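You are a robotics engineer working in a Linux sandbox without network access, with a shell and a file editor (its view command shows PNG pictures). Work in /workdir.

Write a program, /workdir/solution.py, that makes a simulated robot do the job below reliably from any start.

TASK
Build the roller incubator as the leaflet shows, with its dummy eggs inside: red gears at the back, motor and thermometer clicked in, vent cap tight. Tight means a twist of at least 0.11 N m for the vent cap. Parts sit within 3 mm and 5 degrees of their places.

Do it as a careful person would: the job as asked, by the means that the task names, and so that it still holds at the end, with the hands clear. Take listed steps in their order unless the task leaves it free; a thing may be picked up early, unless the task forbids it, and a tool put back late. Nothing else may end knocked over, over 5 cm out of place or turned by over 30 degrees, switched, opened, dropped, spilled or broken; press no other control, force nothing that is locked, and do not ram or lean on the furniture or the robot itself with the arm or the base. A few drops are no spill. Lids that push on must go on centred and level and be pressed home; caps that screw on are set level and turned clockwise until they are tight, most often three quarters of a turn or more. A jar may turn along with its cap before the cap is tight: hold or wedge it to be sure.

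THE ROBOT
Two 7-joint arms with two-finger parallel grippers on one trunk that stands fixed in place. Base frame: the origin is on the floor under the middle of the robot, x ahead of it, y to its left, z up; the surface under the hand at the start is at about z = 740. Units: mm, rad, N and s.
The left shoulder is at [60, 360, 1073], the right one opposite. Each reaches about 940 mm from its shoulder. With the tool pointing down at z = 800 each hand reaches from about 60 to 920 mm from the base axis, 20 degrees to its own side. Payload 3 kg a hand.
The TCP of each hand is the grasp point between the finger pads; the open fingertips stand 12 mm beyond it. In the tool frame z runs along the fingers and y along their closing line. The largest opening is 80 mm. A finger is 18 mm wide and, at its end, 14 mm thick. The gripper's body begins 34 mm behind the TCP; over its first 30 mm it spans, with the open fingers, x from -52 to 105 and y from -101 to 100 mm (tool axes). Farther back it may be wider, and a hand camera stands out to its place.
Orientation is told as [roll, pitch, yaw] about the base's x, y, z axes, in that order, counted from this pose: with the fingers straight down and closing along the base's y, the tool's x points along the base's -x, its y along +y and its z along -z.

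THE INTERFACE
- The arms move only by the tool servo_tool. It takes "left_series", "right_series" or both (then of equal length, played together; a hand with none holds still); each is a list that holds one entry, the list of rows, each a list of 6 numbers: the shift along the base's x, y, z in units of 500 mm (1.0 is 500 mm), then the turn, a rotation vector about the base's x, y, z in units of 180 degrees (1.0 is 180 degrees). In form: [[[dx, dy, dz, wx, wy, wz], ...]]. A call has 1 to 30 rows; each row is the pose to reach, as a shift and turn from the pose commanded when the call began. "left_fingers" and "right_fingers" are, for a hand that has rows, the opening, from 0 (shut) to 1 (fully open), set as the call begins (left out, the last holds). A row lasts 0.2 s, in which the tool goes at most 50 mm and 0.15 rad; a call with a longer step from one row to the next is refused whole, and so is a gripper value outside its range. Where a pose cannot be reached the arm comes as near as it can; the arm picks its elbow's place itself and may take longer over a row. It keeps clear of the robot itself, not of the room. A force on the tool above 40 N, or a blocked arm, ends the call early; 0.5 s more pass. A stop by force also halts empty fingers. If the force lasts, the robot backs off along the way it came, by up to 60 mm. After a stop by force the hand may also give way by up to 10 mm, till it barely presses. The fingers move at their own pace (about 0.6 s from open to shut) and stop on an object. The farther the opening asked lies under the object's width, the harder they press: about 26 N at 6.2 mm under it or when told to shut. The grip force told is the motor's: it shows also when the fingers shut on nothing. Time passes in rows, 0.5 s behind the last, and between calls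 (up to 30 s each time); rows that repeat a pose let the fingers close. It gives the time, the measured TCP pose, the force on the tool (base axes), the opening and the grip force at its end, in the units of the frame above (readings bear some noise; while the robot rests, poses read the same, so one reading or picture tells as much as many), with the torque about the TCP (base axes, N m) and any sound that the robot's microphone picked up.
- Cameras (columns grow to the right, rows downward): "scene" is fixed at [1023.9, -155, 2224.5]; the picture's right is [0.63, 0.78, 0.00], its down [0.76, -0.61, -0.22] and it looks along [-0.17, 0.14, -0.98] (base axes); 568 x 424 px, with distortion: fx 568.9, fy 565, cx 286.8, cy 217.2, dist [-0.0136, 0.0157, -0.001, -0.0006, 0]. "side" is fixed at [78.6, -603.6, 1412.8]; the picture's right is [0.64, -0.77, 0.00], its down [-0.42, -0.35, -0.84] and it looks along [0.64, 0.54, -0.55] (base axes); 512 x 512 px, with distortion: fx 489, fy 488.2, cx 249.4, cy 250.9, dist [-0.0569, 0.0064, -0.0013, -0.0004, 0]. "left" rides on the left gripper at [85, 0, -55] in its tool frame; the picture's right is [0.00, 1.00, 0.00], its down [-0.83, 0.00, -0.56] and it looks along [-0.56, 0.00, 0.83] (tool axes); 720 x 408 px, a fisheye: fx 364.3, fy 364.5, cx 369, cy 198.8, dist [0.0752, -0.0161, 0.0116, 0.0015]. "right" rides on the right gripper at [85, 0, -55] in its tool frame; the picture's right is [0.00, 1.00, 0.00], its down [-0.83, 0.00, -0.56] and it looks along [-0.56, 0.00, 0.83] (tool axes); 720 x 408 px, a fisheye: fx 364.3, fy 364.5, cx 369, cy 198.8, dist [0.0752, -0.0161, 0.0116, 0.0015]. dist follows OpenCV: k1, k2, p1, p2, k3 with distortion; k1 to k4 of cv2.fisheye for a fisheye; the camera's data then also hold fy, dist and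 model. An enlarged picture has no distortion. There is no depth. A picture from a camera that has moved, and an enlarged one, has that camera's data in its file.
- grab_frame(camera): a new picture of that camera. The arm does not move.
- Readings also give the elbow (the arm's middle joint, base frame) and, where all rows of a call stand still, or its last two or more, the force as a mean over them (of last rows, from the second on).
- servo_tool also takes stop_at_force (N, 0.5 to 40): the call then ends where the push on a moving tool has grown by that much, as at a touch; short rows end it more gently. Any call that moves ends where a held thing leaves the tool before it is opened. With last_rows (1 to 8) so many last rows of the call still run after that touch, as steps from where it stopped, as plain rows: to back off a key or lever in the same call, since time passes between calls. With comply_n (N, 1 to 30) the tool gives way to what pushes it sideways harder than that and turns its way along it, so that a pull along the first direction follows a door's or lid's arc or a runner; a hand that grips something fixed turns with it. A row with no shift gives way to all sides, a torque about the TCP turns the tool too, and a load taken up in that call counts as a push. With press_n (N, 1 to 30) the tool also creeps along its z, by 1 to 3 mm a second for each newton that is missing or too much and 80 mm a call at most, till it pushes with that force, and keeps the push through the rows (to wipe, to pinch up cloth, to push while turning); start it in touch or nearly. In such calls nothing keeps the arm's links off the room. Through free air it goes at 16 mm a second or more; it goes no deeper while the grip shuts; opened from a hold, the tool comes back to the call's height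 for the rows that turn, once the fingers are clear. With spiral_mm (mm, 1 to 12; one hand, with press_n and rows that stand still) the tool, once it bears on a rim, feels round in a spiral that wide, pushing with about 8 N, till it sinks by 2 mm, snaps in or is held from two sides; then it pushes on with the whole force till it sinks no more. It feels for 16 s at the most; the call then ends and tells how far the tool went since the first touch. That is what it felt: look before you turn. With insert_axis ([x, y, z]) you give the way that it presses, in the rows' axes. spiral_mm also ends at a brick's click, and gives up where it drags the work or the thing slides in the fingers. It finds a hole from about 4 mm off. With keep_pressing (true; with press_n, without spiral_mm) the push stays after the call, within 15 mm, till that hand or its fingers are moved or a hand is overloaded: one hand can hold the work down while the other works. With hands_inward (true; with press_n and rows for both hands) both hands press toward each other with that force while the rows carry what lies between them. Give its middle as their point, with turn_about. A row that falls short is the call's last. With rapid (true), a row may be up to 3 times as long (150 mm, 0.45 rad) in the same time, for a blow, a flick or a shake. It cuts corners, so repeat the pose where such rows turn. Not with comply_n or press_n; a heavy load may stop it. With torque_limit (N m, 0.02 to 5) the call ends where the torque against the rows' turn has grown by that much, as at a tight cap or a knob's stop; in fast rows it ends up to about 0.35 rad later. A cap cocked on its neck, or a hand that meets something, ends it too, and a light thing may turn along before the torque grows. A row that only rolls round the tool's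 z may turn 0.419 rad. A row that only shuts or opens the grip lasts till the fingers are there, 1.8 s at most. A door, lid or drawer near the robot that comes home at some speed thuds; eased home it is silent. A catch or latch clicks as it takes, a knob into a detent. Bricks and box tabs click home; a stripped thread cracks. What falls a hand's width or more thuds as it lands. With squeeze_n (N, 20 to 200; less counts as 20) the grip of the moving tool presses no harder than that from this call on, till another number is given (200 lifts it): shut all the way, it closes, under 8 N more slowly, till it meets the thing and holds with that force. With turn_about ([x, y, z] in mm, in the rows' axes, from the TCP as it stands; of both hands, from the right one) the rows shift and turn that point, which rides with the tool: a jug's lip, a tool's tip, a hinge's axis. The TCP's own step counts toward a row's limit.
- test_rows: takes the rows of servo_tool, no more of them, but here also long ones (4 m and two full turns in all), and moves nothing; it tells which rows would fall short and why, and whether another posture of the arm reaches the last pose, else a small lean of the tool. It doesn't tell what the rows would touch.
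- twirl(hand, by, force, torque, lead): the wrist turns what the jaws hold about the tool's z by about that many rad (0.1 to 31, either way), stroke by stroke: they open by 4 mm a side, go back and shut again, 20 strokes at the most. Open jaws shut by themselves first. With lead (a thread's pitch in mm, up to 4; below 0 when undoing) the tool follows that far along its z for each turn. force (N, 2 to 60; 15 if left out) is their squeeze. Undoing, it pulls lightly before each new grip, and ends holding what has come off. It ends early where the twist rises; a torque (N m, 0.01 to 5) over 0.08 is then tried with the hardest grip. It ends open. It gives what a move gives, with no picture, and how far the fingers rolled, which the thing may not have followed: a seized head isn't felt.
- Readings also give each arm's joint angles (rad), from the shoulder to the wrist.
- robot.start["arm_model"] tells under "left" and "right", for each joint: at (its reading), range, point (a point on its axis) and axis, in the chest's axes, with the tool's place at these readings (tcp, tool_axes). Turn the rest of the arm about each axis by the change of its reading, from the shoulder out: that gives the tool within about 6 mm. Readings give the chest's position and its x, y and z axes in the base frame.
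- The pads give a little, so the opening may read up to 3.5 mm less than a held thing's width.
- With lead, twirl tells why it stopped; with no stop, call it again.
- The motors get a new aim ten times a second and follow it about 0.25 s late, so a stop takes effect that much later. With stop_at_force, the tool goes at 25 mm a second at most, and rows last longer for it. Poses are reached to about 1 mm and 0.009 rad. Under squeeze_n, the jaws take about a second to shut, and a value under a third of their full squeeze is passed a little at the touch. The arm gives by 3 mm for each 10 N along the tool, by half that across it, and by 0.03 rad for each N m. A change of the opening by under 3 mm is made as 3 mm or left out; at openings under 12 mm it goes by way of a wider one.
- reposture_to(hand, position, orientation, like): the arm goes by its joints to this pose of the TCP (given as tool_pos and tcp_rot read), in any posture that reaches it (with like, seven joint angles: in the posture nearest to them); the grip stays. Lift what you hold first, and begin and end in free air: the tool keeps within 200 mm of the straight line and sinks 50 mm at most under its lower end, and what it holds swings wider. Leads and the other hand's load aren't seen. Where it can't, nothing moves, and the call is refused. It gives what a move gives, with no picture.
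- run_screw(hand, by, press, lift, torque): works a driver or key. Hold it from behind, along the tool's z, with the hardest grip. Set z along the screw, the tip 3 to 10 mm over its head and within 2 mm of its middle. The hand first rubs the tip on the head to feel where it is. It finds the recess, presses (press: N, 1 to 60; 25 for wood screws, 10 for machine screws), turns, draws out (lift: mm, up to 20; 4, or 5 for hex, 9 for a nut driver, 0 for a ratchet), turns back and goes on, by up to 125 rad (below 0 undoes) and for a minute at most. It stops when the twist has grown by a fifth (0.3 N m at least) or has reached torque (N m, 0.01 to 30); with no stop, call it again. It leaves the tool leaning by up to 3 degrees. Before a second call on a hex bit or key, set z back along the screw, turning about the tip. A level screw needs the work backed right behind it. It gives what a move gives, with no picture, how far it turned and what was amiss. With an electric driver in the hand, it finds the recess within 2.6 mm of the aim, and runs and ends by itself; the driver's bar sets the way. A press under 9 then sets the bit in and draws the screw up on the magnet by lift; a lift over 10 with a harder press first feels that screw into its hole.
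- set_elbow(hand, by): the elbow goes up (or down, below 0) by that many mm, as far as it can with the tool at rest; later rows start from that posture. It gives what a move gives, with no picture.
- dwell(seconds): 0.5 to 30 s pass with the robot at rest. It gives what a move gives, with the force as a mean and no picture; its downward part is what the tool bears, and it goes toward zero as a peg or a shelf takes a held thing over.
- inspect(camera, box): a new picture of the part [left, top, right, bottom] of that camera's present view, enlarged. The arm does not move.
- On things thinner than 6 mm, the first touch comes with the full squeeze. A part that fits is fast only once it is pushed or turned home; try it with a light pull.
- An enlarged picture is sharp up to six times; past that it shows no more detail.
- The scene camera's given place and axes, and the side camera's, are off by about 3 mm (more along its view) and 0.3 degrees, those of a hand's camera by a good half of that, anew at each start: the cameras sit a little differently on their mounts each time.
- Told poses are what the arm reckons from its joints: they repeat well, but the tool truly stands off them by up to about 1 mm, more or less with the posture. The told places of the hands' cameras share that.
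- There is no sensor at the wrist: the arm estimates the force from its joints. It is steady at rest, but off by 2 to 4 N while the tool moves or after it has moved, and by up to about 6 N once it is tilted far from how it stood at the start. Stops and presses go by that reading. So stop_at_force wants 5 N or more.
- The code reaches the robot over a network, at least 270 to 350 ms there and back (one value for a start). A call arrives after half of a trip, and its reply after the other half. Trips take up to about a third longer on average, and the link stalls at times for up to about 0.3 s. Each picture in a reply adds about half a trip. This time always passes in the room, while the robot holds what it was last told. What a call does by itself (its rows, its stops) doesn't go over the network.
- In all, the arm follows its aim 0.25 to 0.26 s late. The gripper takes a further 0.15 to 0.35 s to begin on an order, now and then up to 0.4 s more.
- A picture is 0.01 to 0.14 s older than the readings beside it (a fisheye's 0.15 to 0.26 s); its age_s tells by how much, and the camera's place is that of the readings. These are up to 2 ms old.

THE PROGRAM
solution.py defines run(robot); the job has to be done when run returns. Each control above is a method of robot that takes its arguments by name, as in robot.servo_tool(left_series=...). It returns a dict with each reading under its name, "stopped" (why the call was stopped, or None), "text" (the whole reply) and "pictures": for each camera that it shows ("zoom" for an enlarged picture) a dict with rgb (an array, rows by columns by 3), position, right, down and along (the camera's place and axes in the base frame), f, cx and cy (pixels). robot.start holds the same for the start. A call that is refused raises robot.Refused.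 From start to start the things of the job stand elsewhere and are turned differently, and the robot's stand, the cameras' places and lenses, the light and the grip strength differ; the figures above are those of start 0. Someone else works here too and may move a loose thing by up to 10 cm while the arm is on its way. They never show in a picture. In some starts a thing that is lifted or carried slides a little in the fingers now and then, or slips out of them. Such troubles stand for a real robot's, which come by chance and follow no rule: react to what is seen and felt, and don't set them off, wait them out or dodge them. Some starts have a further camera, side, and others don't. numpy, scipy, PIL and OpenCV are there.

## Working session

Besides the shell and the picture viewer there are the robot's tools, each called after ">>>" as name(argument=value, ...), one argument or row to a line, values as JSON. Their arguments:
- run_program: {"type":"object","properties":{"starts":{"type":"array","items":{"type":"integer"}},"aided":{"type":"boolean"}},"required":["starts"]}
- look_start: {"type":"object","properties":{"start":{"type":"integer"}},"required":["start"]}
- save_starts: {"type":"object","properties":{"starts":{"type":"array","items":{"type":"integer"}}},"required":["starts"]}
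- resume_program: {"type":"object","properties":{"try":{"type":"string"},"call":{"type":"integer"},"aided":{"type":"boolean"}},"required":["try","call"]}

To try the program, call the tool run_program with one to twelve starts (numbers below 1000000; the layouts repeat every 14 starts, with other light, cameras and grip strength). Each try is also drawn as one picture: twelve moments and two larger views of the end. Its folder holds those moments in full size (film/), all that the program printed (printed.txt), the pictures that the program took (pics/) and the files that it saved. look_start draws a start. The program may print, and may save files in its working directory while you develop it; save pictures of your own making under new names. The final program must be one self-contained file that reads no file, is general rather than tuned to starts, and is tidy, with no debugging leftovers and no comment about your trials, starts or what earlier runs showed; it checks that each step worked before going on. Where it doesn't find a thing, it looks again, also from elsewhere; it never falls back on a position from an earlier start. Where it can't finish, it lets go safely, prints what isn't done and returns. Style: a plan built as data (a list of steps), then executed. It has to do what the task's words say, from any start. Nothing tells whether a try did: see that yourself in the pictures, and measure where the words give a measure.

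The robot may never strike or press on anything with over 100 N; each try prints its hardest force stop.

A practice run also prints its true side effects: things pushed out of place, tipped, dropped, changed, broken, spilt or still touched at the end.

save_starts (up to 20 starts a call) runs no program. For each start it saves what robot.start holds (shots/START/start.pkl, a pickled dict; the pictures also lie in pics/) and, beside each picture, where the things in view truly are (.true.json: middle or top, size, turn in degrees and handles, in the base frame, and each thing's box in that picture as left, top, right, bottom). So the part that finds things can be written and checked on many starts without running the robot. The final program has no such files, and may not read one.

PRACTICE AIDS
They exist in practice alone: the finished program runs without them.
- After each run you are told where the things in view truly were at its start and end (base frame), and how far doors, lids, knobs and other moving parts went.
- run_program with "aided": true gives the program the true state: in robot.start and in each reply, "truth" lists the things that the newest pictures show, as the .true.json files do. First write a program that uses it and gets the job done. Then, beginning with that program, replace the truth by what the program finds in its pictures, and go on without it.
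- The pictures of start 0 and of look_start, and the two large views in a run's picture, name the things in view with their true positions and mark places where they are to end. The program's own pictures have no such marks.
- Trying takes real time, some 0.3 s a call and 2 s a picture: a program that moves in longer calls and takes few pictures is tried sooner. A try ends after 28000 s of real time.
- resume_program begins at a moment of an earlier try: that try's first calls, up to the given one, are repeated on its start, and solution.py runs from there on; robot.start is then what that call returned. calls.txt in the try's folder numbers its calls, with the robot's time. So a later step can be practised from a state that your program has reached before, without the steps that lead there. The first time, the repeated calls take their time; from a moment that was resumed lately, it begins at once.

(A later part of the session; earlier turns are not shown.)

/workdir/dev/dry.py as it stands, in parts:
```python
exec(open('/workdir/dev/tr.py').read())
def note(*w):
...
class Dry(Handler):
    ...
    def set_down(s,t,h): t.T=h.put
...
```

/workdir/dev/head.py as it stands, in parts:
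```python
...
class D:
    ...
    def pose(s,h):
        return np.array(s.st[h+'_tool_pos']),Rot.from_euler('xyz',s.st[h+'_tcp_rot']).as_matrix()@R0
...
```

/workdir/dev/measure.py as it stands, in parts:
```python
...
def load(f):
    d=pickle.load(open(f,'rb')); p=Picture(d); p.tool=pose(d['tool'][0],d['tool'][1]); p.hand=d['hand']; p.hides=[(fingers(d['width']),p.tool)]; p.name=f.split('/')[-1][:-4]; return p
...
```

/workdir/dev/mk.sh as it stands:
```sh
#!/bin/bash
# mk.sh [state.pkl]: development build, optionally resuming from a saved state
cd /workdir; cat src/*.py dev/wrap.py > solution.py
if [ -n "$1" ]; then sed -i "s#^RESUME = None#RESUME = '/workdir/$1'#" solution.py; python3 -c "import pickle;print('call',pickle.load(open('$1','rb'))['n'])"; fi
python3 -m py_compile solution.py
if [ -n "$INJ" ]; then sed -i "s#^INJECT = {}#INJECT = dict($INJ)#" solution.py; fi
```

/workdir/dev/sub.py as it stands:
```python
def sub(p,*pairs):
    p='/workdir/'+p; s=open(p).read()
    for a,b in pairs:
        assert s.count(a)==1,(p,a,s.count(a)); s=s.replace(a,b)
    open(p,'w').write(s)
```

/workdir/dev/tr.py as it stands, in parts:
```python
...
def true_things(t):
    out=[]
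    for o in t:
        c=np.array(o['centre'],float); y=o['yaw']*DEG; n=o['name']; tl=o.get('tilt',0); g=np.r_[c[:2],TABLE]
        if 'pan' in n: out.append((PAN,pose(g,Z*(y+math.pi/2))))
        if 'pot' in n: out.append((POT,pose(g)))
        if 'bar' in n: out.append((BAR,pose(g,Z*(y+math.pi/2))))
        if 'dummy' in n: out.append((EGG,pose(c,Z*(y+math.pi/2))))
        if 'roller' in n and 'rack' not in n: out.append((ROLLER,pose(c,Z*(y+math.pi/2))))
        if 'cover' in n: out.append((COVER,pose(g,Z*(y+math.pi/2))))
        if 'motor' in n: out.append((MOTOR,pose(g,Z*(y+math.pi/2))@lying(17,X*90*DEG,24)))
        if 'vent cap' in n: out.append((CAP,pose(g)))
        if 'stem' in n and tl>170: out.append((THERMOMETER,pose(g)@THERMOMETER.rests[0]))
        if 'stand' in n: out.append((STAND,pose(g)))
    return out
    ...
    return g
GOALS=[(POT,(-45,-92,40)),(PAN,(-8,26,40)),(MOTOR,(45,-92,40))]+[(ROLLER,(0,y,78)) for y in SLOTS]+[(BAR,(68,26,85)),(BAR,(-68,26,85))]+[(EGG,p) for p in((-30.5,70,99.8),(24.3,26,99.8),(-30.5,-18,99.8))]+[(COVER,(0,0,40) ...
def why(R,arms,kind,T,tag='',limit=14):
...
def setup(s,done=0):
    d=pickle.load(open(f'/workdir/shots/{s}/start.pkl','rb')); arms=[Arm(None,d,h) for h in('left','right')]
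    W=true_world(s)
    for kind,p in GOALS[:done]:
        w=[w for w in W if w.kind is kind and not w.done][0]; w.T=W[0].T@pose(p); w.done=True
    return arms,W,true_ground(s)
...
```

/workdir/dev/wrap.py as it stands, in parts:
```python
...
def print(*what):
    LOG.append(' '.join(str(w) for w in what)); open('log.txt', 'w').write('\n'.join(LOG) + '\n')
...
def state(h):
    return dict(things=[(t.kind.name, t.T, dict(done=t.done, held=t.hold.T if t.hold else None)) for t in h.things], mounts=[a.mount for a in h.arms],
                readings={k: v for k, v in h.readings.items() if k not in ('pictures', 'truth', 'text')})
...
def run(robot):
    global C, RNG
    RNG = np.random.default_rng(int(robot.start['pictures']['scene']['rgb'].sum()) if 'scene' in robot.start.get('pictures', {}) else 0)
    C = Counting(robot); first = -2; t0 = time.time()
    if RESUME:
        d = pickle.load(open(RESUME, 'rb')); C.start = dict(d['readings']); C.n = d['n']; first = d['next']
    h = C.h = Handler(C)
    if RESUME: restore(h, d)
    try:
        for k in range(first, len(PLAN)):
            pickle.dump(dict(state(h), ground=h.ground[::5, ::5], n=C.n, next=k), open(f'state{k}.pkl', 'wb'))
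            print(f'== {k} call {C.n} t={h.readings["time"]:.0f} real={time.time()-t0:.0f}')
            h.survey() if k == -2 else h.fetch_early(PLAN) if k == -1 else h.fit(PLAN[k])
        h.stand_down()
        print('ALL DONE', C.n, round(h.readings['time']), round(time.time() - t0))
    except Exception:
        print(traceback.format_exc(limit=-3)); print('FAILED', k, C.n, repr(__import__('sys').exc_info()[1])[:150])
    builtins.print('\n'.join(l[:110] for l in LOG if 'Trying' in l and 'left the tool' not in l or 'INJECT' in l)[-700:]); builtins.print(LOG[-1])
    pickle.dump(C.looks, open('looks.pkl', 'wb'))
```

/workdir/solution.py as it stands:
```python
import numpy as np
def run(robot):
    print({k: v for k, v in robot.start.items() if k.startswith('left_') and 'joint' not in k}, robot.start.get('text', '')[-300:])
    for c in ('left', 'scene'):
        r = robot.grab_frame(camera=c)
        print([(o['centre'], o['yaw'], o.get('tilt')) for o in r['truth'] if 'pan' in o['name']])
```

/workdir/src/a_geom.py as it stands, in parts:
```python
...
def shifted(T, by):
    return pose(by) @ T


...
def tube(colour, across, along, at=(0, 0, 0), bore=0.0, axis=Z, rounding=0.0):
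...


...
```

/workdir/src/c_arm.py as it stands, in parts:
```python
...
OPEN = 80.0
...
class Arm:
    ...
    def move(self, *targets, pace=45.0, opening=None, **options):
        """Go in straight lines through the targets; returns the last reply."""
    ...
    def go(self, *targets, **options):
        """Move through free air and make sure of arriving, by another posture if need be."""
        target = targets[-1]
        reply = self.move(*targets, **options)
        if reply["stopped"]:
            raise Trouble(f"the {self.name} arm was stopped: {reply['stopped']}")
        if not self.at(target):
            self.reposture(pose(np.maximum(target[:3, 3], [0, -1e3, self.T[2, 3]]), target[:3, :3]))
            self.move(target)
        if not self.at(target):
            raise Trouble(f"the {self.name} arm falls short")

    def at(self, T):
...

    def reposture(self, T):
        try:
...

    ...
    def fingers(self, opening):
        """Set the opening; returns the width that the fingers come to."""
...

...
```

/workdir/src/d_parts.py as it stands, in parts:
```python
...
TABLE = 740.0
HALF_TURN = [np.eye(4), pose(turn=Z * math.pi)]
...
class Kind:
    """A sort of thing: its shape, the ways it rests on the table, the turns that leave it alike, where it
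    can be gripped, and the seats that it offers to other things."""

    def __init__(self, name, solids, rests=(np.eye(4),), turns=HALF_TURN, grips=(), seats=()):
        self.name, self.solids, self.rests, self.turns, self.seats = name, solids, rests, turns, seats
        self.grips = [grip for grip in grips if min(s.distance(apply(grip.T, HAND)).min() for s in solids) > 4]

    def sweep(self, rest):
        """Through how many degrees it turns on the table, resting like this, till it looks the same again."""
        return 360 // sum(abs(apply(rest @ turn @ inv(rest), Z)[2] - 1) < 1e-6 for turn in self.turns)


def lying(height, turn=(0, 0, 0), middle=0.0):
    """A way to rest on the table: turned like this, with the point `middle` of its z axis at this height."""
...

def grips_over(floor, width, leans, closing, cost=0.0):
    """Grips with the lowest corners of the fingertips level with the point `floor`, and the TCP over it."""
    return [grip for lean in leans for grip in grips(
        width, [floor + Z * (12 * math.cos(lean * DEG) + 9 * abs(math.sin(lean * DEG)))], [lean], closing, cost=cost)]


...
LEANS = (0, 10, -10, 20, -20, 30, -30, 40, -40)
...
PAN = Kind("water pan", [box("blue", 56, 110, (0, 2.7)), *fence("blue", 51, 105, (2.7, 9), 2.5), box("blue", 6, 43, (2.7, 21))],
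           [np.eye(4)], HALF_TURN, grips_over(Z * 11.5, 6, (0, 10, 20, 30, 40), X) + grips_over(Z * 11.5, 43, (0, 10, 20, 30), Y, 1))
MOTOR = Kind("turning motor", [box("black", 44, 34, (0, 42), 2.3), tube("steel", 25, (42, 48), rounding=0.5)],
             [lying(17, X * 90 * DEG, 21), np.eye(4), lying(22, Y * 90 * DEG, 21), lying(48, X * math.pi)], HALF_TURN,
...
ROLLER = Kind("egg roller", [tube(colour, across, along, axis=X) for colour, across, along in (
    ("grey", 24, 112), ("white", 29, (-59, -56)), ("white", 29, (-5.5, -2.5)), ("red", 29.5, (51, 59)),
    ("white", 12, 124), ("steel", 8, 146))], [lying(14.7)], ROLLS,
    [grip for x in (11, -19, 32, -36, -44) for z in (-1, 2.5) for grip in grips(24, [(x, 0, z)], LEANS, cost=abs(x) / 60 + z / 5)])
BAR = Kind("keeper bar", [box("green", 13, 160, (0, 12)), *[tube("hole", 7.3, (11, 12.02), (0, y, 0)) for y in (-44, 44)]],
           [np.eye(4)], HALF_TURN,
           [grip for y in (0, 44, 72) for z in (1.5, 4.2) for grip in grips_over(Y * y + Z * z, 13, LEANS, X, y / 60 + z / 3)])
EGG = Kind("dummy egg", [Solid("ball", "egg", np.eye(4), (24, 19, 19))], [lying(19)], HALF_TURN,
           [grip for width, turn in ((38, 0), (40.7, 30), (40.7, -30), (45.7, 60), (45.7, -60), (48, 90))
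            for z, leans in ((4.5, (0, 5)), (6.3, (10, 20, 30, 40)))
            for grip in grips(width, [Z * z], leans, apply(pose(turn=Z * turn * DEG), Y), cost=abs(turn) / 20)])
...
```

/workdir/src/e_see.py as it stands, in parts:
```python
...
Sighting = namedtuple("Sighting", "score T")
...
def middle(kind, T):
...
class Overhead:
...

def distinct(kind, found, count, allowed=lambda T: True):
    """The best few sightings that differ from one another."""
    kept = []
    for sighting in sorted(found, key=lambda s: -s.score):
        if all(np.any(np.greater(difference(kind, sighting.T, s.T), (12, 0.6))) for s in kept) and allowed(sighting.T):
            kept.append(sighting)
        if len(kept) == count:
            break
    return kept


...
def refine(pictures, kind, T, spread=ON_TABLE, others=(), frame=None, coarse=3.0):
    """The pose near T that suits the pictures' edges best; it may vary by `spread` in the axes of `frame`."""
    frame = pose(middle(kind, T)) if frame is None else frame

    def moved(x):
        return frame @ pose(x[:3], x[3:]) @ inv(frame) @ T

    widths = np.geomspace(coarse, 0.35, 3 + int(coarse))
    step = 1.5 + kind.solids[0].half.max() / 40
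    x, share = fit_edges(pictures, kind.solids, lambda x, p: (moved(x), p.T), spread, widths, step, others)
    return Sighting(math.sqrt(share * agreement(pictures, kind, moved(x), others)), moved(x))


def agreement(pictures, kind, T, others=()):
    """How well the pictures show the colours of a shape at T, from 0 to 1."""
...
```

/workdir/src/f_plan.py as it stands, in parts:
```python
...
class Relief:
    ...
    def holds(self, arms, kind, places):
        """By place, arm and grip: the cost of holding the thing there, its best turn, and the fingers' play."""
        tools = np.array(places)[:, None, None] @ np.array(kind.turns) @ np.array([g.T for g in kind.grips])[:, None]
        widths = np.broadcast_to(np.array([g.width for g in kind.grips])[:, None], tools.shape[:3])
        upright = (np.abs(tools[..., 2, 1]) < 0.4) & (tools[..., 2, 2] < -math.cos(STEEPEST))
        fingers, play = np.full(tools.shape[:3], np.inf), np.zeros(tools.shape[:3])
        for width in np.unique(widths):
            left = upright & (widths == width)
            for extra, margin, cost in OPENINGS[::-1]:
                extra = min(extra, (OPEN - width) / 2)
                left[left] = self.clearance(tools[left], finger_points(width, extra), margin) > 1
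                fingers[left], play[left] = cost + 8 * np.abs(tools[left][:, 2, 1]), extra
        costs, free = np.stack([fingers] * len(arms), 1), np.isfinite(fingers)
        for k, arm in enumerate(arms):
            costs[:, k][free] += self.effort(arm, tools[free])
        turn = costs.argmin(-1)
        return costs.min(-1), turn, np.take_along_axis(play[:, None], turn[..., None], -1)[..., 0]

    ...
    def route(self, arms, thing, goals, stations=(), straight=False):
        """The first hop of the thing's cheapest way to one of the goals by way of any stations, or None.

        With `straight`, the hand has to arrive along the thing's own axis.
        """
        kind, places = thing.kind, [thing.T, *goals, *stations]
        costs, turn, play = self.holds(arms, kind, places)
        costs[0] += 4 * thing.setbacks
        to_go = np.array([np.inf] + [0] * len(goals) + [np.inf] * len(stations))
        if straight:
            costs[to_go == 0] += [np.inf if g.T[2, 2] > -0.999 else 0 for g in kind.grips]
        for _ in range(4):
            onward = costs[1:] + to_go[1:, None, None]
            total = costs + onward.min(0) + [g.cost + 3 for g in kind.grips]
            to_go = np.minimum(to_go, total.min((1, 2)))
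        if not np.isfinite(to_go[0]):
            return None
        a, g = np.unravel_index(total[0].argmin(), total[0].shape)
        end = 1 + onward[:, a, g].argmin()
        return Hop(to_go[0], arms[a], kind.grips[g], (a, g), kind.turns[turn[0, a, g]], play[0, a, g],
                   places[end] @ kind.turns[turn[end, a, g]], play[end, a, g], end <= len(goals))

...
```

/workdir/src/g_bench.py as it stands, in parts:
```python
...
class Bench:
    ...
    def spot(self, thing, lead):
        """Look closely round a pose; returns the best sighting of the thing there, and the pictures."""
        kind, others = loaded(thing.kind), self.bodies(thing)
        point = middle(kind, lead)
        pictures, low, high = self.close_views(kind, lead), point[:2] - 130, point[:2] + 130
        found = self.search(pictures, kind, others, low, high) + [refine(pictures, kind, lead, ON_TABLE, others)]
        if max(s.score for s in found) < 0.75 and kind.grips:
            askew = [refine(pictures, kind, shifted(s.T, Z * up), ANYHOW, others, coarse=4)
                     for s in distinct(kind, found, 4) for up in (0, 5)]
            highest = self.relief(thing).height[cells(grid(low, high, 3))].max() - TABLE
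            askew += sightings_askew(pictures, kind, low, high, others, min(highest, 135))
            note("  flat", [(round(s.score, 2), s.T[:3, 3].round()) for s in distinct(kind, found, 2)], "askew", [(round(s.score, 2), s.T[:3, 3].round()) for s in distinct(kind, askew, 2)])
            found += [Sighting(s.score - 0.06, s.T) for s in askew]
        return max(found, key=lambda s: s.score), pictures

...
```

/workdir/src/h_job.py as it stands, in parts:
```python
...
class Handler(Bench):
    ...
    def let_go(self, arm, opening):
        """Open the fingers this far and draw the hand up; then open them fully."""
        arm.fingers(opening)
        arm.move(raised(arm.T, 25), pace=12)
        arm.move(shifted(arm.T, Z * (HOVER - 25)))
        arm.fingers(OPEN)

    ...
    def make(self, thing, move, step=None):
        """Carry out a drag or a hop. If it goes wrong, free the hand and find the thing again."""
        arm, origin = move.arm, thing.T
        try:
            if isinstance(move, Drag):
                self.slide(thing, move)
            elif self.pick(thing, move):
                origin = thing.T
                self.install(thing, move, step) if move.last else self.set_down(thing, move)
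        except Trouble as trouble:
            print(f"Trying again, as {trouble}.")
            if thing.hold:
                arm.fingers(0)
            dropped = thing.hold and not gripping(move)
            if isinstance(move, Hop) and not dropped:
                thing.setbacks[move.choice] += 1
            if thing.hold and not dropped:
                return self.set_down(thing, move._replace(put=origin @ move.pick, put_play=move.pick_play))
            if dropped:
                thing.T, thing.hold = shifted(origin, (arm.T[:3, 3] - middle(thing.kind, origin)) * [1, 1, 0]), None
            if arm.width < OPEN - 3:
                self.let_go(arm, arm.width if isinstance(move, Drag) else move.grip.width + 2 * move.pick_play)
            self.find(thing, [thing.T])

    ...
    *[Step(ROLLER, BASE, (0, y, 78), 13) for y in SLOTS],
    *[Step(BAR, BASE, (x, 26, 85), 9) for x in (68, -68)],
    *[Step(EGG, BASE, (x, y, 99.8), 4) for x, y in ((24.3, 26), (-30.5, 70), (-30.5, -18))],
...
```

```bash
cd /workdir && grep -n -A62 "INJECT keeper bar" runs/019_start22/log.txt | cut -c1-230 | grep -v "in hand\|TRUE-est.*tilt 0\|sees" | head -70
```

```text
162:INJECT keeper bar 364 [627.4 -99.7 871.3] 0.0 False
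163-Trying again, as the right arm was stopped: the held thing left the tool.
164- 375 find keeper bar 0.78 [635.8 -35.5 746. ] [-0. -0.  1.]
165- 375    TRUE-est [-0.8  0.5 -0. ] yaw 4.0 tilt 90
166- 375 move keeper bar l-20>-20 w13 [5]
168- 382   grip False [ 0.2  0.1 -1. ] 11.5 13 [-1.4 -1.9  1.8]
170- 387    TRUE-est [-0.5  0.8  1.4] yaw -90.0 tilt 90
171- 387   site 0.28 [ 0.3 -0.4 -0. ]
172- 389   set [0.3 0.7 9.9] [-1.5 -0.2  0.9] 11.5
173-      #390 servo_tool: the left tool went since the first touch: [-0.7, -1.2, 0.0]
174- 390   felt [-0.2 -0.6  9.9] [ 0. -0.  0.] [1.9 0.  7.9]
175-      #391 servo_tool: the left tool went since the first touch: [-0.3, -1.3, 0.0]
176- 391   felt [-0.8 -2.   9.8] [-0.1  0.1 -0.7] [-0.7  0.9  7. ]
178- 393    TRUE-est [0.3 0.6 0. ] yaw -90.0 tilt 90
179- 393   site 0.28 [-0.1 -0.5 -0. ]
180- 395   set [ 0.5  0.2 10.6] [-0.7 -0.3 -0.2] 11.5
181-      #396 servo_tool: the left tool went since the first touch: [0.9, -2.4, 0.0]
182- 396   felt [ 1.5 -2.2 10.6] [0.2 0.3 0.8] [-3.2  0.9  7.4]
183-      #397 servo_tool: the left tool went since the first touch: [7.0, -3.1, -2.3]
184-      #397 servo_tool stopped: stopped in row 3 (left hand): it sank and bears again, or is held from two sides [array([705.5, 210.9, 847.3]), array([ 480.1, -399.4, 1099.7])]
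185- 397   felt [ 8.7 -5.4  8.2] [0.1 0.9 1. ] [-1.8 -0.8  2. ]
187- 399    TRUE-est [0.1 0.9 1.1] yaw -89.0 tilt 91
188- 399   site 0.33 [ 0.2 -0.   0.1]
189- 401   set [0.4 0.1 9.8] [-1.3 -0.9  1.7] 11.5
190-      #402 servo_tool: the left tool went since the first touch: [1.0, 0.9, 0.0]
191- 402   felt [1.7 0.9 9.8] [-0.1 -0.1 -0.1] [-1.7  1.   7.1]
192-      #403 servo_tool: the left tool went since the first touch: [1.5, 0.2, 0.0]
193- 403   felt [3.3 1.  9.8] [-0.1 -0.3 -0.1] [-1.9  0.6  8.5]
195- 405    TRUE-est [0.1 0.7 1.5] yaw -90.0 tilt 90
196- 405   site 0.27 [ 0.1 -0.7 -0.1]
197- 407   set [ 0.   0.1 10. ] [-0.1 -0.7 -0.2] 11.5
198-      #408 servo_tool: the left tool went since the first touch: [1.4, 0.5, 0.0]
199- 408   felt [1.4 0.7 9.9] [-0.2 -0.   0.7] [-0.8 -1.2  7.4]
200-      #409 servo_tool: the left tool went since the first touch: [8.0, -4.2, -2.5]
201- 409   felt [ 9.4 -3.7  7.2] [ 0.1 -0.2  0.2] [-0.2 -3.1  6.7]
202-Trying again, as the left arm can't change its posture: it found no way there; nothing moved.
204- 415    TRUE-est [0.  0.6 1.2] yaw 4.0 tilt 90
205- 417   set [ 0.8 -0.3 -0.1] [-0.7 -0.3  1.1] 11.5
207- 422 move keeper bar r20>20 w13 [5]
209- 429   grip False [ 0.4 -0.5  0.2] 11.5 13 [-0.1 -0.6  0.7]
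211- 434    TRUE-est [-0.3 -0.5  1.4] yaw 90.0 tilt 91
212- 434   site 0.29 [-0.1  0.6  0. ]
213- 436   set [0.9 0.3 9.5] [-1.4  2.   1.8] 11.5
214-      #437 servo_tool: the right tool went since the first touch: [-0.2, -2.4, 0.0]
215- 437   felt [ 1.1 -2.1  9.5] [ 0.1 -0.3 -0. ] [-0.1  2.8  7.6]
216-      #438 servo_tool: the right tool went since the first touch: [0.5, -1.5, 0.0]
217- 438   felt [ 1.2 -3.5  9.5] [ 0.  -0.3 -0.4] [-1.1  3.1  9.6]
219- 442    TRUE-est [ 0.2 -0.8 12.3] yaw 89.0 tilt 90
220- 442   site 0.26 [0.2 1.2 0.2]
221- 444   set [ 0.2  0.1 -1.8] [-2.5  1.7  3.4] 11.5
222- 449   left 0.37 [-0.5  0.3  0. ] [-0.1  0.   2.2]
224- 457   left 0.45 [-0.4 -1.6  3.3] [ 1.9 -6.9  0.5]
```

```bash
cd /workdir && sed -n '224,260p' runs/019_start22/log.txt | cut -c1-200; grep -n "posture" runs/019_start22/log.txt | cut -c1-200; sed -n '408,416p' runs/019_start22/calls.txt; grep -n -B6 -A4 "posture" runs/019_start22/log.txt | head -14 | cut -c1-200
```

```text
 457   left 0.45 [-0.4 -1.6  3.3] [ 1.9 -6.9  0.5]
 457    TRUE-est [9.8 1.  7.1] yaw 90.0 tilt 0
Trying again, as the keeper bar does not sit right.
 465   flat [(0.4, array([695., 172., 825.])), (0.08, array([569., 301., 740.]))] askew [(0.8, array([705., 171., 843.])), (0.78, array([706., 171., 832.]))]
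 465 find keeper bar 0.74 [706.  171.2 837. ] [ 0.1  0.  -1. ]
 465    TRUE-est [-1.   0.8  1. ] yaw 90.0 tilt 0
 472   flat [(0.75, array([705., 171., 843.])), (0.19, array([817., 285., 740.]))] askew [(0.78, array([705., 171., 832.])), (0.77, array([705., 171., 844.]))]
 472 find keeper bar 0.75 [706.  171.2 837. ] [ 0.1  0.  -1. ]
 472    TRUE-est [-1.   0.8  1. ] yaw 90.0 tilt 0
 479   flat [(0.73, array([705., 171., 843.])), (0.22, array([820., 285., 740.]))] askew [(0.78, array([705., 172., 833.])), (0.78, array([705., 172., 845.]))]
 479 find keeper bar 0.73 [706.1 171.5 837. ] [ 0.1  0.  -1. ]
 479    TRUE-est [-1.1  0.5  1. ] yaw 90.0 tilt 0
Traceback (most recent call last):
  File "solution.py", line 1759, in run
    h.survey() if k == -2 else h.fetch_early(PLAN) if k == -1 else h.fit(PLAN[k])
                                                                   ~~~~~^^^^^^^^^
  File "solution.py", line 1617, in fit
    raise Trouble(f"there is no way to bring the {step.kind.name}")
<run_path>.Trouble: there is no way to bring the keeper bar

FAILED 8 479 Trouble('there is no way to bring the keeper bar')
137:Trying again, as the left arm can't change its posture: it found no way there; nothing moved.
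202:Trying again, as the left arm can't change its posture: it found no way there; nothing moved.
408 1031.6 s servo_tool
409 1033.2 s servo_tool
410 1034.6 s servo_tool
411 1040.1 s servo_tool
412 1041.8 s servo_tool
413 1042.2 s grab_frame
414 1043.6 s servo_tool
415 1045.3 s servo_tool
416 1046.8 s servo_tool
131- 287   left 0.7 [-0.2  0.  -0. ] [ 0.   0.4 -0.1]
132- 287    TRUE-est [0.7 0.1 0.1] yaw -90.0 tilt 90
133-== 7 call 287 t=670 real=729
134- 287 move keeper bar l-10>-10 w13 [11] via [660. 640.]
135- 290   sees keeper bar 0.85 [ 0.1 -0.5  0. ] 0.0
136- 294   grip False [ 0.2  0.5 -0.1] 12.0 13 [ 0.  -1.   1.8]
137:Trying again, as the left arm can't change its posture: it found no way there; nothing moved.
138- 305   in hand 101 0.84 [-0.4  0.   2.3] 0.0
139- 305    TRUE-est [-0.1  0.1 -1.3] yaw 91.0 tilt 3
140- 307   set [-0.2  0.9 -1.6] [-2.1 -1.2  4. ] 12.0
141- 312   sees keeper bar 0.89 [-0.1  1.1 -0. ] 0.1
--
196- 405   site 0.27 [ 0.1 -0.7 -0.1]
197- 407   set [ 0.   0.1 10. ] [-0.1 -0.7 -0.2] 11.5
```

```bash
cd /workdir && tail -42 runs/019_start25/log.txt | cut -c1-200 | head -36
```

```text
 120 move water pan l10>10 w43 [4]
 122   sees water pan 0.6 [-0.9  0.2  0. ] 0.1
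 126   grip False [ 0.4 -0.5  0.3] 43.5 43 [0.4 0.3 0.9]
 130   in hand 111 0.38 [0. 0. 0.] 0.0
 130    TRUE-est [-5.4  0.1  7.4] yaw -90.0 tilt 0
 130   site 0.48 [0.1 0.3 0.4]
 132   set [ 0.1 -0.6 -0.5] [0.8 1.  2.8] 43.5
 137   left 0.62 [ 2.5 -1.1  0.2] [-0. -2. -0.]
 137    TRUE-est [-4.1 -1.2  3.5] yaw -90.0 tilt 7
 145   left 0.75 [-5.  -0.7  5.1] [-0.2  8.  -0.2]
 145    TRUE-est [-4.1 -1.2  3.5] yaw -90.0 tilt 7
Trying again, as the water pan does not sit right.
 152   flat [(0.69, array([751.,  20., 780.]))] askew [(0.72, array([752.,  20., 785.])), (0.7, array([751.,  21., 793.]))]
 152 find water pan 0.69 [751.2  19.5 781.3] [ 0. -0.  1.]
 152    TRUE-est [-0.2  0.5  3.5] yaw -90.0 tilt 7
 152 move water pan l0>0 w6 [4]
 155   sees water pan 0.67 [ 1.1 -0.4 -0. ] 0.1
Trying again, as the fingers met something on their way to the water pan.
 168   flat [(0.68, array([753.,  21., 780.]))] askew [(0.72, array([751.,  21., 793.])), (0.71, array([752.,  21., 788.]))]
 168 find water pan 0.68 [752.5  20.5 781.3] [ 0. -0.  1.]
 168    TRUE-est [-0.5 -0.5  3.5] yaw -90.0 tilt 7
 168 move water pan l0>0 w6 [4]
 171   sees water pan 0.68 [ 0.2 -1.4 -0. ] 0.1
Trying again, as the fingers met something on their way to the water pan.
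 185   flat [(0.69, array([752.,  20., 780.]))] askew [(0.76, array([752.,  18., 793.])), (0.73, array([751.,  20., 785.]))]
 185 find water pan 0.7 [751.8  18.3 791.4] [-0.2  0.  -1. ]
 185    TRUE-est [ 1.8  1.5 11.6] yaw -90.0 tilt 7
 192   flat [(0.72, array([752.,  21., 793.]))] askew [(0.76, array([752.,  21., 797.])), (0.69, array([752.,  21., 788.]))]
 192 find water pan 0.72 [751.6  20.6 791.4] [-0.2  0.  -1. ]
 192    TRUE-est [ 2.  -0.8 11.6] yaw -90.0 tilt 7
 199   flat [(0.74, array([752.,  18., 793.]))] askew [(0.75, array([752.,  20., 793.])), (0.72, array([753.,  20., 785.]))]
 199 find water pan 0.74 [751.6  18.3 791.4] [-0.2  0.  -1. ]
 199    TRUE-est [ 2.   1.5 11.6] yaw -90.0 tilt 7
Traceback (most recent call last):
  File "solution.py", line 1759, in run
    h.survey() if k == -2 else h.fetch_early(PLAN) if k == -1 else h.fit(PLAN[k])
```

```bash
cd /workdir && export OMP_NUM_THREADS=1 OPENBLAS_NUM_THREADS=1 && cp -r src src_019 && python3 - <<'EOF'
exec(open('/workdir/dev/sub.py').read())
sub('src/d_parts.py',
('''    can be gripped, and the seats that it offers to other things."""

    def __init__(self, name, solids, rests=(np.eye(4),), turns=HALF_TURN, grips=(), seats=()):
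        self.name, self.solids, self.rests, self.turns, self.seats = name, solids, rests, turns, seats
''','''    can be gripped, how far each finger may open beside a grip, and the seats that it offers to other things."""

    def __init__(self, name, solids, rests=(np.eye(4),), turns=HALF_TURN, grips=(), play=10, seats=()):
        self.name, self.solids, self.rests, self.turns, self.play, self.seats = name, solids, rests, turns, play, seats
'''),
('''           [np.eye(4)], HALF_TURN, grips_over(Z * 11.5, 6, (0, 10, 20, 30, 40), X) + grips_over(Z * 11.5, 43, (0, 10, 20, 30), Y, 1))''',
'''           [np.eye(4)], HALF_TURN,
           grips_over(Z * 11.5, 6, (0, 10, 20, 30, 40), X) + grips_over(Z * 11.5, 43, (0, 10, 20, 30), Y, cost=1), play=5)'''),
('''def grips_over(floor, width, leans, closing, cost=0.0):''','''def grips_over(floor, width, leans, closing, up=Z, cost=0.0):'''),
('''        width, [floor + Z * (12 * math.cos(lean * DEG) + 9 * abs(math.sin(lean * DEG)))], [lean], closing, cost=cost)]''',
'''        width, [floor + up * (12 * math.cos(lean * DEG) + 9 * abs(math.sin(lean * DEG)))], [lean], closing, up, cost)]'''),
('''BAR = Kind("keeper bar", [box("green", 13, 160, (0, 12)), *[tube("hole", 7.3, (11, 12.02), (0, y, 0)) for y in (-44, 44)]],
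           [np.eye(4)], HALF_TURN,
           [grip for y in (0, 44, 72) for z in (1.5, 4.2) for grip in grips_over(Y * y + Z * z, 13, LEANS, X, y / 60 + z / 3)])''',
'''BAR = Kind("keeper bar", [box("green", 13, 160, 12), *[tube("hole", 7.3, 12.04, (0, y, 0)) for y in (-44, 44)]],
           [lying(6), lying(80, X * 90 * DEG), lying(6.5, Y * 90 * DEG)], [pose(turn=axis * math.pi) for axis in (0 * X, Z, X, Y)],
           [grip for width, closing, up in ((13, X, Z), (12, Z, X)) for y in (0, 44, 72) for z in (1.5, 4.2)
            for grip in grips_over(Y * y + up * (z - 6), width, LEANS, closing, up, y / 60 + z / 3)])'''))
sub('src/f_plan.py',
('extra = min(extra, (OPEN - width) / 2)','extra = min(extra, kind.play, (OPEN - width) / 2)'),
('''        for _ in range(4):
            onward = costs[1:] + to_go[1:, None, None]
''','''        costs[1 + len(goals):] += np.array([(middle(kind, T)[2] - TABLE) / 20 for T in stations]).reshape(-1, 1, 1)
        for _ in range(4):
            onward = costs[1:] + to_go[1:, None, None]
'''))
sub('src/e_see.py',
('''    return Sighting(math.sqrt(share * agreement(pictures, kind, moved(x), others)), moved(x))
''','''    T = moved(x)
    if kind in (EGG, ROLLER):
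        T = T @ pose(turn=X * math.atan2(-T[2, 1], T[2, 2]))
    return Sighting(math.sqrt(share * agreement(pictures, kind, T, others)), T)
'''),
('''def distinct(kind''','''def near_rest(kind, T):
    """Whether a pose has about the same side up as one of the shape's ways to rest."""
    return max((rest @ turn)[2, :3] @ T[2, :3] for rest in kind.rests for turn in kind.turns) > 0.7


def distinct(kind'''))
sub('src/g_bench.py',
('found += [Sighting(s.score - 0.06, s.T) for s in askew]','found += [Sighting(s.score - (0.05 if near_rest(kind, s.T) else 0.12), s.T) for s in askew]'))
sub('src/c_arm.py',
('''        if not self.at(target):
            self.reposture(''','''        if not self.at(target) and gap(self.T, target)[0] < 15:
            self.move(target)
        if not self.at(target):
            self.reposture('''))
sub('src/h_job.py',
('''        """Open the fingers this far and draw the hand up; then open them fully."""
        arm.fingers(opening)
''','''        """Open the fingers this far, or less if they catch on something, and draw the hand up; then open them fully."""
        before = arm.width
        if arm.fingers(opening) < opening - 2.5:
            arm.fingers((before + arm.width) / 2)
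'''),
('''            if thing.hold and not dropped:
                return self.set_down(thing, move._replace(put=origin @ move.pick, put_play=move.pick_play))
            if dropped:
''','''            if thing.hold and not dropped:
                self.set_down(thing, move._replace(put=origin @ move.pick, put_play=move.pick_play))
            if dropped:
'''),
('(x, 26, 85), 9)','(x, 26, 91), 9)'))
sub('dev/tr.py',
("out.append((BAR,pose(g,Z*(y+math.pi/2))))","out.append((BAR,pose(g+Z*6,Z*(y+math.pi/2))))"),
("(BAR,(68,26,85)),(BAR,(-68,26,85))","(BAR,(68,26,91)),(BAR,(-68,26,91))"))
EOF
cat dev/dry.py dev/t_survey.py; grep -n "Kind(" src/*.py | grep -v "^src/d_parts"
```

```text
exec(open('/workdir/dev/tr.py').read())
def note(*w):
    global line
    line+=' | '+('E ' if w[0]=='early' else '')+w[1].kind.name.split()[-1][:3]+' '+describe(*w[1:])+(f'z{w[2].grip.T[2,3]:.0f}' if w[1].kind is BAR and isinstance(w[2],Hop) else '')
class Dry(Handler):
    def __init__(s,k): s.arms,s.things,s.ground=setup(k)
    def pick(s,t,h): return True
    def set_down(s,t,h): t.T=h.put
    def install(s,t,h,step): t.T=h.put; t.done=True
    def find(s,*a): pass
    def slide(s,t,d): t.T=shifted(t.T,d.way)
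for s in map(int,sys.argv[1:]):
    line=f'{s}:'; t0=time.time(); h=Dry(s); h.fetch_early(PLAN)
    for st in PLAN:
        try: h.fit(st)
        except Trouble as e:
            line+=f' | FAIL {st.kind.name}'; t=[t for t in h.of(st.kind) if not t.done][0]; t.T=h.goal(st); t.done=True
    import re
    line=re.sub(r' w[\d.]+| \[[0-8]\]|\.(?=[ \]])','',line); line=re.sub(r'([lr])(-?\d+)>\2(?!\d)',r'\1\2',line); line=re.sub(r' via \[[^\]]*\]',' via',line)
    print(line,f'{time.time()-t0:.0f}s',flush=True)

import pickle
def run(robot):
    rd=dict(robot.start); arms=[Arm(robot,rd,n) for n in('left','right')]; saved=[]
    def look(a,tag):
        d=robot.grab_frame(camera=a.name)['pictures'][a.name]
        saved.append(dict(d,tool=a.T,hand=a.name,width=a.width,tag=tag))
        return Picture(d,[(finger_shadow(a.width),a.T)])
    def park(a): a.go(tool_pose([480,a.side*400,1100]))
    P=[]
    for a in arms:
        for x,y in((690,400),(660,200)):
            a.go(tool_pose([x,a.side*y,1080],0,10*DEG),opening=80 if y>300 else 0); P.append(look(a,'survey'))
        park(a)
    B=sightings(P[1::2],BASE,(650,-150),(880,300),count=1)[0]; print(B.score,B.T[:3,3])
    c=apply(B.T,Z*50)
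    for a in arms:
        az=math.atan2(*(c-a.shoulder)[1::-1])
        for yaw,dist in((-55,300),(0,220),(55,300)):
            for pitch in(5,-5,-15,-25,-35):
                T=tool_pose((0,0,0),az+yaw*DEG,pitch*DEG); T[:3,3]=c-apply(T,CAMERA_AT+CAMERA_ALONG*dist)
                if a.reaches(T) and T[2,3]>880: break
            print(a.name,yaw,pitch,T[:3,3].round())
            a.go(T,opening=80); look(a,'base')
        park(a)
    pickle.dump(saved,open('survey.pkl','wb'))
src/e_see.py:249:    return Kind(kind.name, kind.solids + load, kind.rests, kind.turns) if load else kind
src/h_job.py:7:LANDMARKS = Kind("base", [Solid(s.kind, "clear" if s.colour in ("yellow", "brass") else s.colour, s.frame, s.half, s.bore)
```

```bash
cd /workdir && export OMP_NUM_THREADS=1 OPENBLAS_NUM_THREADS=1 && cat > dev/dry_side.py <<'EOF'
import sys; args=sys.argv[1:]; sys.argv=sys.argv[:1]
exec(open('/workdir/dev/dry.py').read())
for s in map(int,args):
    for k in (0,1):
        h=Dry(s); h.arms,h.things,h.ground=setup(s,7+k); b=[t for t in h.of(BAR) if not t.done]
        for t in b[1:]: t.done=True
        b[0].T=shifted(b[0].T@pose(turn=Y*90*DEG),Z*0.5); line=f'{s}/{k} {b[0].T[:2,3].round()}:'; t0=time.time()
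        try: h.fit(PLAN[7+k])
        except Trouble as e: line+=f' FAIL {e}'
        print(line,f'{time.time()-t0:.0f}s',flush=True)
EOF
(python3 dev/dry.py 0 1 2 3 4 5 6 7 8 9 10 11 12 13 > /tmp/dry.txt 2>&1 &) ; timeout 560 python3 dev/dry_side.py 0 2 3 8 9 10
```

```text
0/0 [618.  40.]: | bar DRAG0 r0 [-35.  61.] | bar l-40>50 w12 [21] via [620. -20.]z0 | bar l-50>40 w13 [7]z10 11s
0/1 [ 621. -165.]: | bar r-30>60 w12 [19] via [ 620. -120.]z0 | bar l-50>40 w13 [6]z10 2s
2/0 [620. 149.]: | bar l-40>50 w12 [21] via [ 620. -180.]z0 | bar l-50>40 w13 [7]z10 3s
2/1 [624. -34.]: | egg r10>10 w45.7 [6] via [ 720. -380.] | bar r-40>50 w12 [21] via [620. -60.]z0 | bar l-50>40 w13 [6]z10 7s
3/0 [615. 186.]: | bar l-40>50 w12 [21] via [620. -60.]z0 | bar l-50>40 w13 [6]z10 3s
3/1 [ 620. -215.]: | bar r-40>50 w12 [20] via [620. -60.]z0 | bar l-50>40 w13 [6]z10 3s
8/0 [596. 195.]: | bar l-40>50 w12 [22] via [ 600. -200.]z0 | bar l-50>40 w13 [6]z10 2s
8/1 [637.  82.]: | bar DRAG0 l20 [ -5. -19.] | bar r-30>60 w12 [24] via [620.   0.]z0 | bar l-50>40 w13 [6]z10 10s
9/0 [588.  60.]: | bar DRAG0 l0 [ 0. 20.] | bar l30>-60 w12 [24] via [620. 160.]z0 | bar l-50>40 w13 [8]z10 12s
9/1 [ 646. -229.]: | bar r-40>50 w12 [22] via [ 620. -180.]z0 | bar l-50>40 w13 [6]z10 2s
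10/0 [617. 157.]: | bar l-40>50 w12 [22] via [640. 440.]z0 | bar l-50>40 w13 [7]z10 2s
10/1 [636. -66.]: | bar r-30>60 w12 [22] via [620.   0.]z0 | bar l-50>40 w13 [6]z10 2s
```

```bash
cd /workdir && export OMP_NUM_THREADS=1 OPENBLAS_NUM_THREADS=1 && cat /tmp/dry.txt; grep -n -A8 "INJECT keeper bar" runs/019_start24/log.txt | cut -c1-200;  grep -n "^== " runs/019_start24/log.txt | tail -2; cat > dev/mkstate.py <<'EOF'
"mkstate.py RUN CALL K [oldbar]: a state to resume from, out of the look at that call"
exec(open('/workdir/dev/tr.py').read())
run,n,k=sys.argv[1],int(sys.argv[2]),int(sys.argv[3])
d=pickle.load(open(f'/workdir/runs/{run}/looks.pkl','rb'))[n]['state']
d.update(ground=pickle.load(open(f'/workdir/runs/{run}/state{k}.pkl','rb'))['ground'],n=n,next=k)
d['things']=[(a,T@pose(Z*6) if 'bar' in a and len(sys.argv)>4 else T,v) for a,T,v in d['things']]
pickle.dump(d,open('/workdir/dev/state.pkl','wb'))
print([(a,T[:3,3].round(),v['done']) for a,T,v in d['things'] if 'bar' in a or 'egg' in a and 'dummy' in a])
EOF
```

```text
0: | E bar DRAG0 r0 [-40   0] | pot r0 | pan l0 | mot r35>-55 | rol r10 | rol r10 | rol r14>10 | rol r0 [12] via | rol r-20 | bar l30z10 | bar l-30 [12] viaz10 | bar l-20z10 | egg r-30 | egg r-20 | egg r5 | cov l10 | the l0>-3 [10] via | the r-43>50 | cap l0 18s
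1: | E bar DRAG0 l-40 [-140    0] | E cap DRAG80 l30 [ 0 40] | E cap DRAG0 l30 [ 0 40] | E cap l30 via | pot r0 | pan l10 | mot r30>-60 | rol r10 | rol r10 | rol r14>10 | rol r0 [12] via | rol r-20 | bar l-20 [10]z13 | bar l30 [13] viaz10 | bar r20z10 | egg r-30 | egg r20 | egg r10 | cov l0 | the r30>-60 | cap l0 15s
2: | pot r0 | pan l0 | mot r-30 [13] via | mot r-55>35 | rol r10 | rol r10 | rol r14>10 | rol r10 [12] via | rol l0 | bar l-40z10 | bar r10 [12] viaz12 | bar r20z10 | egg r20 | egg r20 | egg r10 | cov l20 | the l-55>32 [12] via | the l-53>40 | cap l0 11s
3: | E mot DRAG0 r30 [-70   0] | E cov DRAG0 l40 [-19  -5] | pot r0 | pan l10 | mot r20 [12] via | mot r-50>40 | rol r10 | rol r10 | rol r0 [11] via | rol l0 | rol r0 [12] via | rol l0 | bar l-40z10 | bar r20z10 | egg l20 | egg r-30 | egg r10 | cov l30 [14] via | cov l0 | the l-55>32 [12] via | the l-53>40 | cap l0 17s
169:INJECT keeper bar 336 [ 742.8 -321.2  811.9] 0.0 False
170-Trying again, as the right arm was stopped: the held thing left the tool.
171- 347   flat [(0.71, array([ 726., -346.,  740.])), (0.62, array([ 746., -336.,  740.]))] askew [(0.72, array([ 726., -346.,  751.])), (0.7, array([ 726., -346.,  739.]))]
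172- 347 find keeper bar 0.71 [ 725.7 -346.   746. ] [-0. -0.  1.]
173- 347    TRUE-est [-0.7 -0.   0. ] yaw -153.0 tilt 90
174- 347 move keeper bar r20>20 w13 [6]
175- 349   sees keeper bar 0.69 [ 0.4  0.4 -0. ] 0.0
176- 353   grip False [0.2 0.2 0.1] 11.4 13 [-0.1 -0.5 -0.1]
177- 358   in hand 36 0.51 [0. 0. 0.] 0.2
148:== 7 call 286 t=629 real=698
158:== 8 call 304 t=663 real=730
```

```bash
cd /workdir && export OMP_NUM_THREADS=1 OPENBLAS_NUM_THREADS=1 && python3 dev/mkstate.py 019_start24 347 8 old && dev/mk.sh dev/state.pkl && sed -i 's/for k in range(first, len(PLAN)):/for k in range(first, 9):/' solution.py
```

```text
[('dummy egg', array([ 679., -303.,  765.]), False), ('dummy egg', array([ 673., -243.,  765.]), False), ('dummy egg', array([ 668., -183.,  765.]), False), ('keeper bar', array([831.,  71., 831.]), True), ('keeper bar', array([ 743., -321.,  746.]), False)]
call 347
```

>>> resume_program(
  try="019_start24",
  call=347,
  aided=true,
)

```text
start 24: the program ran to its end; ended at 866 s after 50 calls; force stops 0; side effects: none; picture: runs/022_start24/film.png
truly, at the start (base frame, mm): water pan middle [646.0, 499.0, 750.0], turned 138.0 degrees; wick pot middle [723.0, -485.0, 763.0], turned -45.0 degrees; egg roller middle [859.0, -155.0, 764.0], turned -103.0 degrees; egg roller middle [849.0, -198.0, 764.0], turned -103.0 degrees; egg roller middle [839.0, -242.0, 764.0], turned -103.0 degrees; egg roller middle [829.0, -284.0, 764.0], turned -103.0 degrees; keeper bar middle [617.0, 157.0, 746.0], turned -104.0 degrees; keeper bar middle [636.0, -66.0, 746.0], turned 126.0 degrees; dummy egg middle [667.0, -184.0, 765.0], turned -85.0 degrees; dummy egg middle [673.0, -244.0, 765.0], turned -85.0 degrees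; dummy egg middle [679.0, -303.0, 765.0], turned -85.0 degrees; incubator cover middle [835.0, 379.0, 797.0], turned -82.0 degrees; turning motor middle [854.0, -387.0, 757.0], turned 132.0 degrees; vent cap middle [605.0, 277.0, 747.0], turned -122.0 degrees; stem thermometer middle [580.0, 356.0, 760.0], turned 171.0 degrees; egg cradle middle [673.0, -244.0, 745.0], turned -85.0 degrees
truly, at the end (base frame, mm): water pan middle [756.0, 72.0, 790.0], turned 90.0 degrees; wick pot middle [718.0, -47.0, 803.0], turned -33.0 degrees; egg roller middle [762.0, 136.0, 818.0], turned -90.0 degrees; egg roller middle [764.0, 6.0, 818.0], turned -90.0 degrees; egg roller middle [762.0, 93.0, 818.0], turned 90.0 degrees; egg roller middle [764.0, 50.0, 818.0], turned -90.0 degrees; keeper bar middle [831.0, 70.0, 831.0], turned -90.0 degrees; keeper bar middle [696.0, 71.0, 831.0], turned 90.0 degrees; dummy egg middle [667.0, -184.0, 765.0], turned -85.0 degrees; dummy egg middle [673.0, -244.0, 765.0], turned -85.0 degrees; dummy egg middle [679.0, -302.0, 765.0], turned -84.0 degrees; incubator cover middle [835.0, 379.0, 797.0], turned -82.0 degrees; turning motor middle [808.0, -47.0, 804.0], turned -90.0 degrees; vent cap middle [605.0, 277.0, 747.0], turned -122.0 degrees; stem thermometer middle [580.0, 356.0, 760.0], turned 171.0 degrees; thermometer stand middle [683.0, 322.0, 756.0], turned -90.0 degrees

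ALL DONE 397 866 120
```

```bash
cd /workdir && cut -c1-200 runs/022_start24/log.txt; cat /tmp/dry.txt | tail -n +5
```

```text
== 8 call 347 t=750 real=0
 347 move keeper bar r20>20 w13 [5]
 349   sees keeper bar 0.19 [-3.7 -1.   0. ] 1.5
 356 find keeper bar 0.79 [ 725.6 -346.   746.5] [ 0.4 -0.9  0. ]
 356    TRUE-est [-0.6 -0.  -0.5] yaw -153.0 tilt 90
 356 move keeper bar r30>-60 w12 [21] via [620.   0.]
 358   sees keeper bar 0.84 [ 0.1  0.2 -0. ] 0.0
 362   grip False [ 0.2  0.2 -0.6] 11.4 12 [-0.7  0.4  0. ]
 367   in hand 31 0.54 [0. 0. 0.] 0.0
 367    TRUE-est [0.1 0.8 0.2] yaw -151.0 tilt 90
 369   set [ 0.6  0.1 -0.2] [-0.1 -0.6  1.6] 11.4
 374   sees keeper bar 0.78 [ 4.   5.5 -0. ] 0.4
 374 move keeper bar l-50>40 w13 [6]
 379   sees keeper bar 0.8 [-0.6  0.5 -0. ] 0.6
 383   grip False [ 0.5  0.  -0.1] 12.1 13 [ 2.  -0.8 -0.3]
 388    TRUE-est [-0.4 -0.3 -0.3] yaw 90.0 tilt 0
 388   site 0.25 [ 0.4 -0.5  0.1]
 390   set [ 0.5 -0.1  0.5] [ 1.6  1.3 -0.7] 12.1
 395   left 0.84 [ 1.  -0.7  0. ] [ 0.1  0.  -0. ]
 395    TRUE-est [ 0.8 -0.3  0. ] yaw 90.0 tilt 0
ALL DONE 397 866 120
4: | E bar DRAG0 r-30 [-20  35] | E bar DRAG0 l0 [-18 -68] | pot r0 | pan l10 | mot r-50>40 | rol r10 | rol r10 | rol r14>10 | rol r-10 [10] via | rol l0 | bar l-20 [13] viaz10 | bar l-30z10 | bar l-20 [12] viaz10 | bar l-30z10 | egg r20 | egg r-20 | egg r5 | cov l0 | the l-55>32 [13] via | the l-53>40 | cap l0 22s
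5: | E cov DRAG0 l20 [-39  10] | pot r0 | pan l30 | mot r0 [10] via | mot r-55>35 | rol r10 | rol r10 | rol r14>10 | rol r0 [11] via | rol l0 | bar l-30z10 | bar l20z10 | egg r20 | egg r-20 | egg r10 | cov l-40 [14] via | cov l0 | the l-55>32 [13] via | the l-53>40 | cap l0 10s
6: | pot r0 | pan l0 | mot r30>-60 | rol r10 | rol r0 | rol r10 | rol r0 [10] via | rol l0 | bar l-30z10 | cov l30 via | bar l-30 [12] viaz10 | bar l-20z10 | egg r-30 | egg r20 | egg r5 | cov l0 | the l-60>27 [13] via | the l-53>40 | cap l30 via | cap l0 16s
7: | pot r0 | pan l0 | mot r35>-55 | rol r10 | rol r10 | rol r0 [12] via | rol r-20 | rol r0 [15] via | rol r30 [9] | bar l-30z10 | bar l0z10 | egg l20 | egg r-30 | egg r10 | cov l-40 | the l-55>32 [13] via | the l-53>40 | cap l0 10s
8: | E bar DRAG0 l20 [ -0 -20] | E cov DRAG0 l40 [-19  -5] | pot r10 | pan l10 | mot r35>-55 [11] via | mot l-20 | rol r20 | rol r-20 [10] | rol r0 [12] via | rol l0 | rol r-10 [14] via | rol l0 | bar l-10 [12] viaz12 | bar l-30z10 | bar l-30 [12] viaz10 | bar l-20z10 | egg l5 | egg l20 | egg r-30 | cov l20 | the l-55>32 [13] via | the l-53>40 | cap l0 28s
9: | E bar DRAG0 l0 [ 0 40] | pot r0 | pan l10 | mot r35>-55 | rol r10 | rol r0 | rol r10 | rol r0 [11] via | rol r-20 | bar l-40z10 | bar r0z10 | egg r20 | egg r10 | egg r10 | cov l10 | the l-55>32 [13] via | the l-53>40 | cap l0 14s
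10: | pot r0 | pan l0 | mot r20 [11] via | mot r-55>35 | rol r10 | rol r10 | rol r0 [11] via | rol r-20 | rol r14>10 [15] via | rol r20 | bar l-40z10 | bar r-30 [13] viaz13 | bar r20z10 | egg r-30 | egg r-20 | egg r5 | cov l10 | the l-55>32 [12] via | the l-53>40 | cap l0 13s
11: | E bar DRAG0 l0 [-28  28] | pot r-30 | pan l10 | mot r0 [10] via | mot r-50>40 | rol r10 | rol r0 | rol r0 | rol r0 [11] via | rol r-20 | bar l0 [12] viaz8 | bar l-30z10 | bar l-30 [13] viaz13 | bar l20z10 | egg r-30 | egg r10 | egg r0 | cov l10 | the r-55>32 [12] via | the r-43>50 | cap l30 [10] via | cap l0 22s
12: | E bar DRAG0 l0 [-35  61] | pot r0 | pan l0 | mot r10 [11] via | mot r-55>35 | rol r10 | rol r0 | rol r10 | rol r0 [12] via | rol r-20 | bar l-40z10 | bar r0z10 | egg r20 | egg r20 | egg r5 | cov l10 | the l-55>32 [12] via | the l-53>40 | cap l-15 via | cap l0 16s
13: | pot r20 | pan l10 | mot r-30>60 | rol r10 | rol r0 | rol r10 | rol r0 [12] via | rol r-20 | bar l-30 [9]z13 | bar l-20 [10] viaz10 | bar l-30z10 | egg l20 | egg r-20 | egg r5 | cov l20 [13] via | cov l10 | the l-55>32 [12] via | the l-53>40 | cap l0 9s
```

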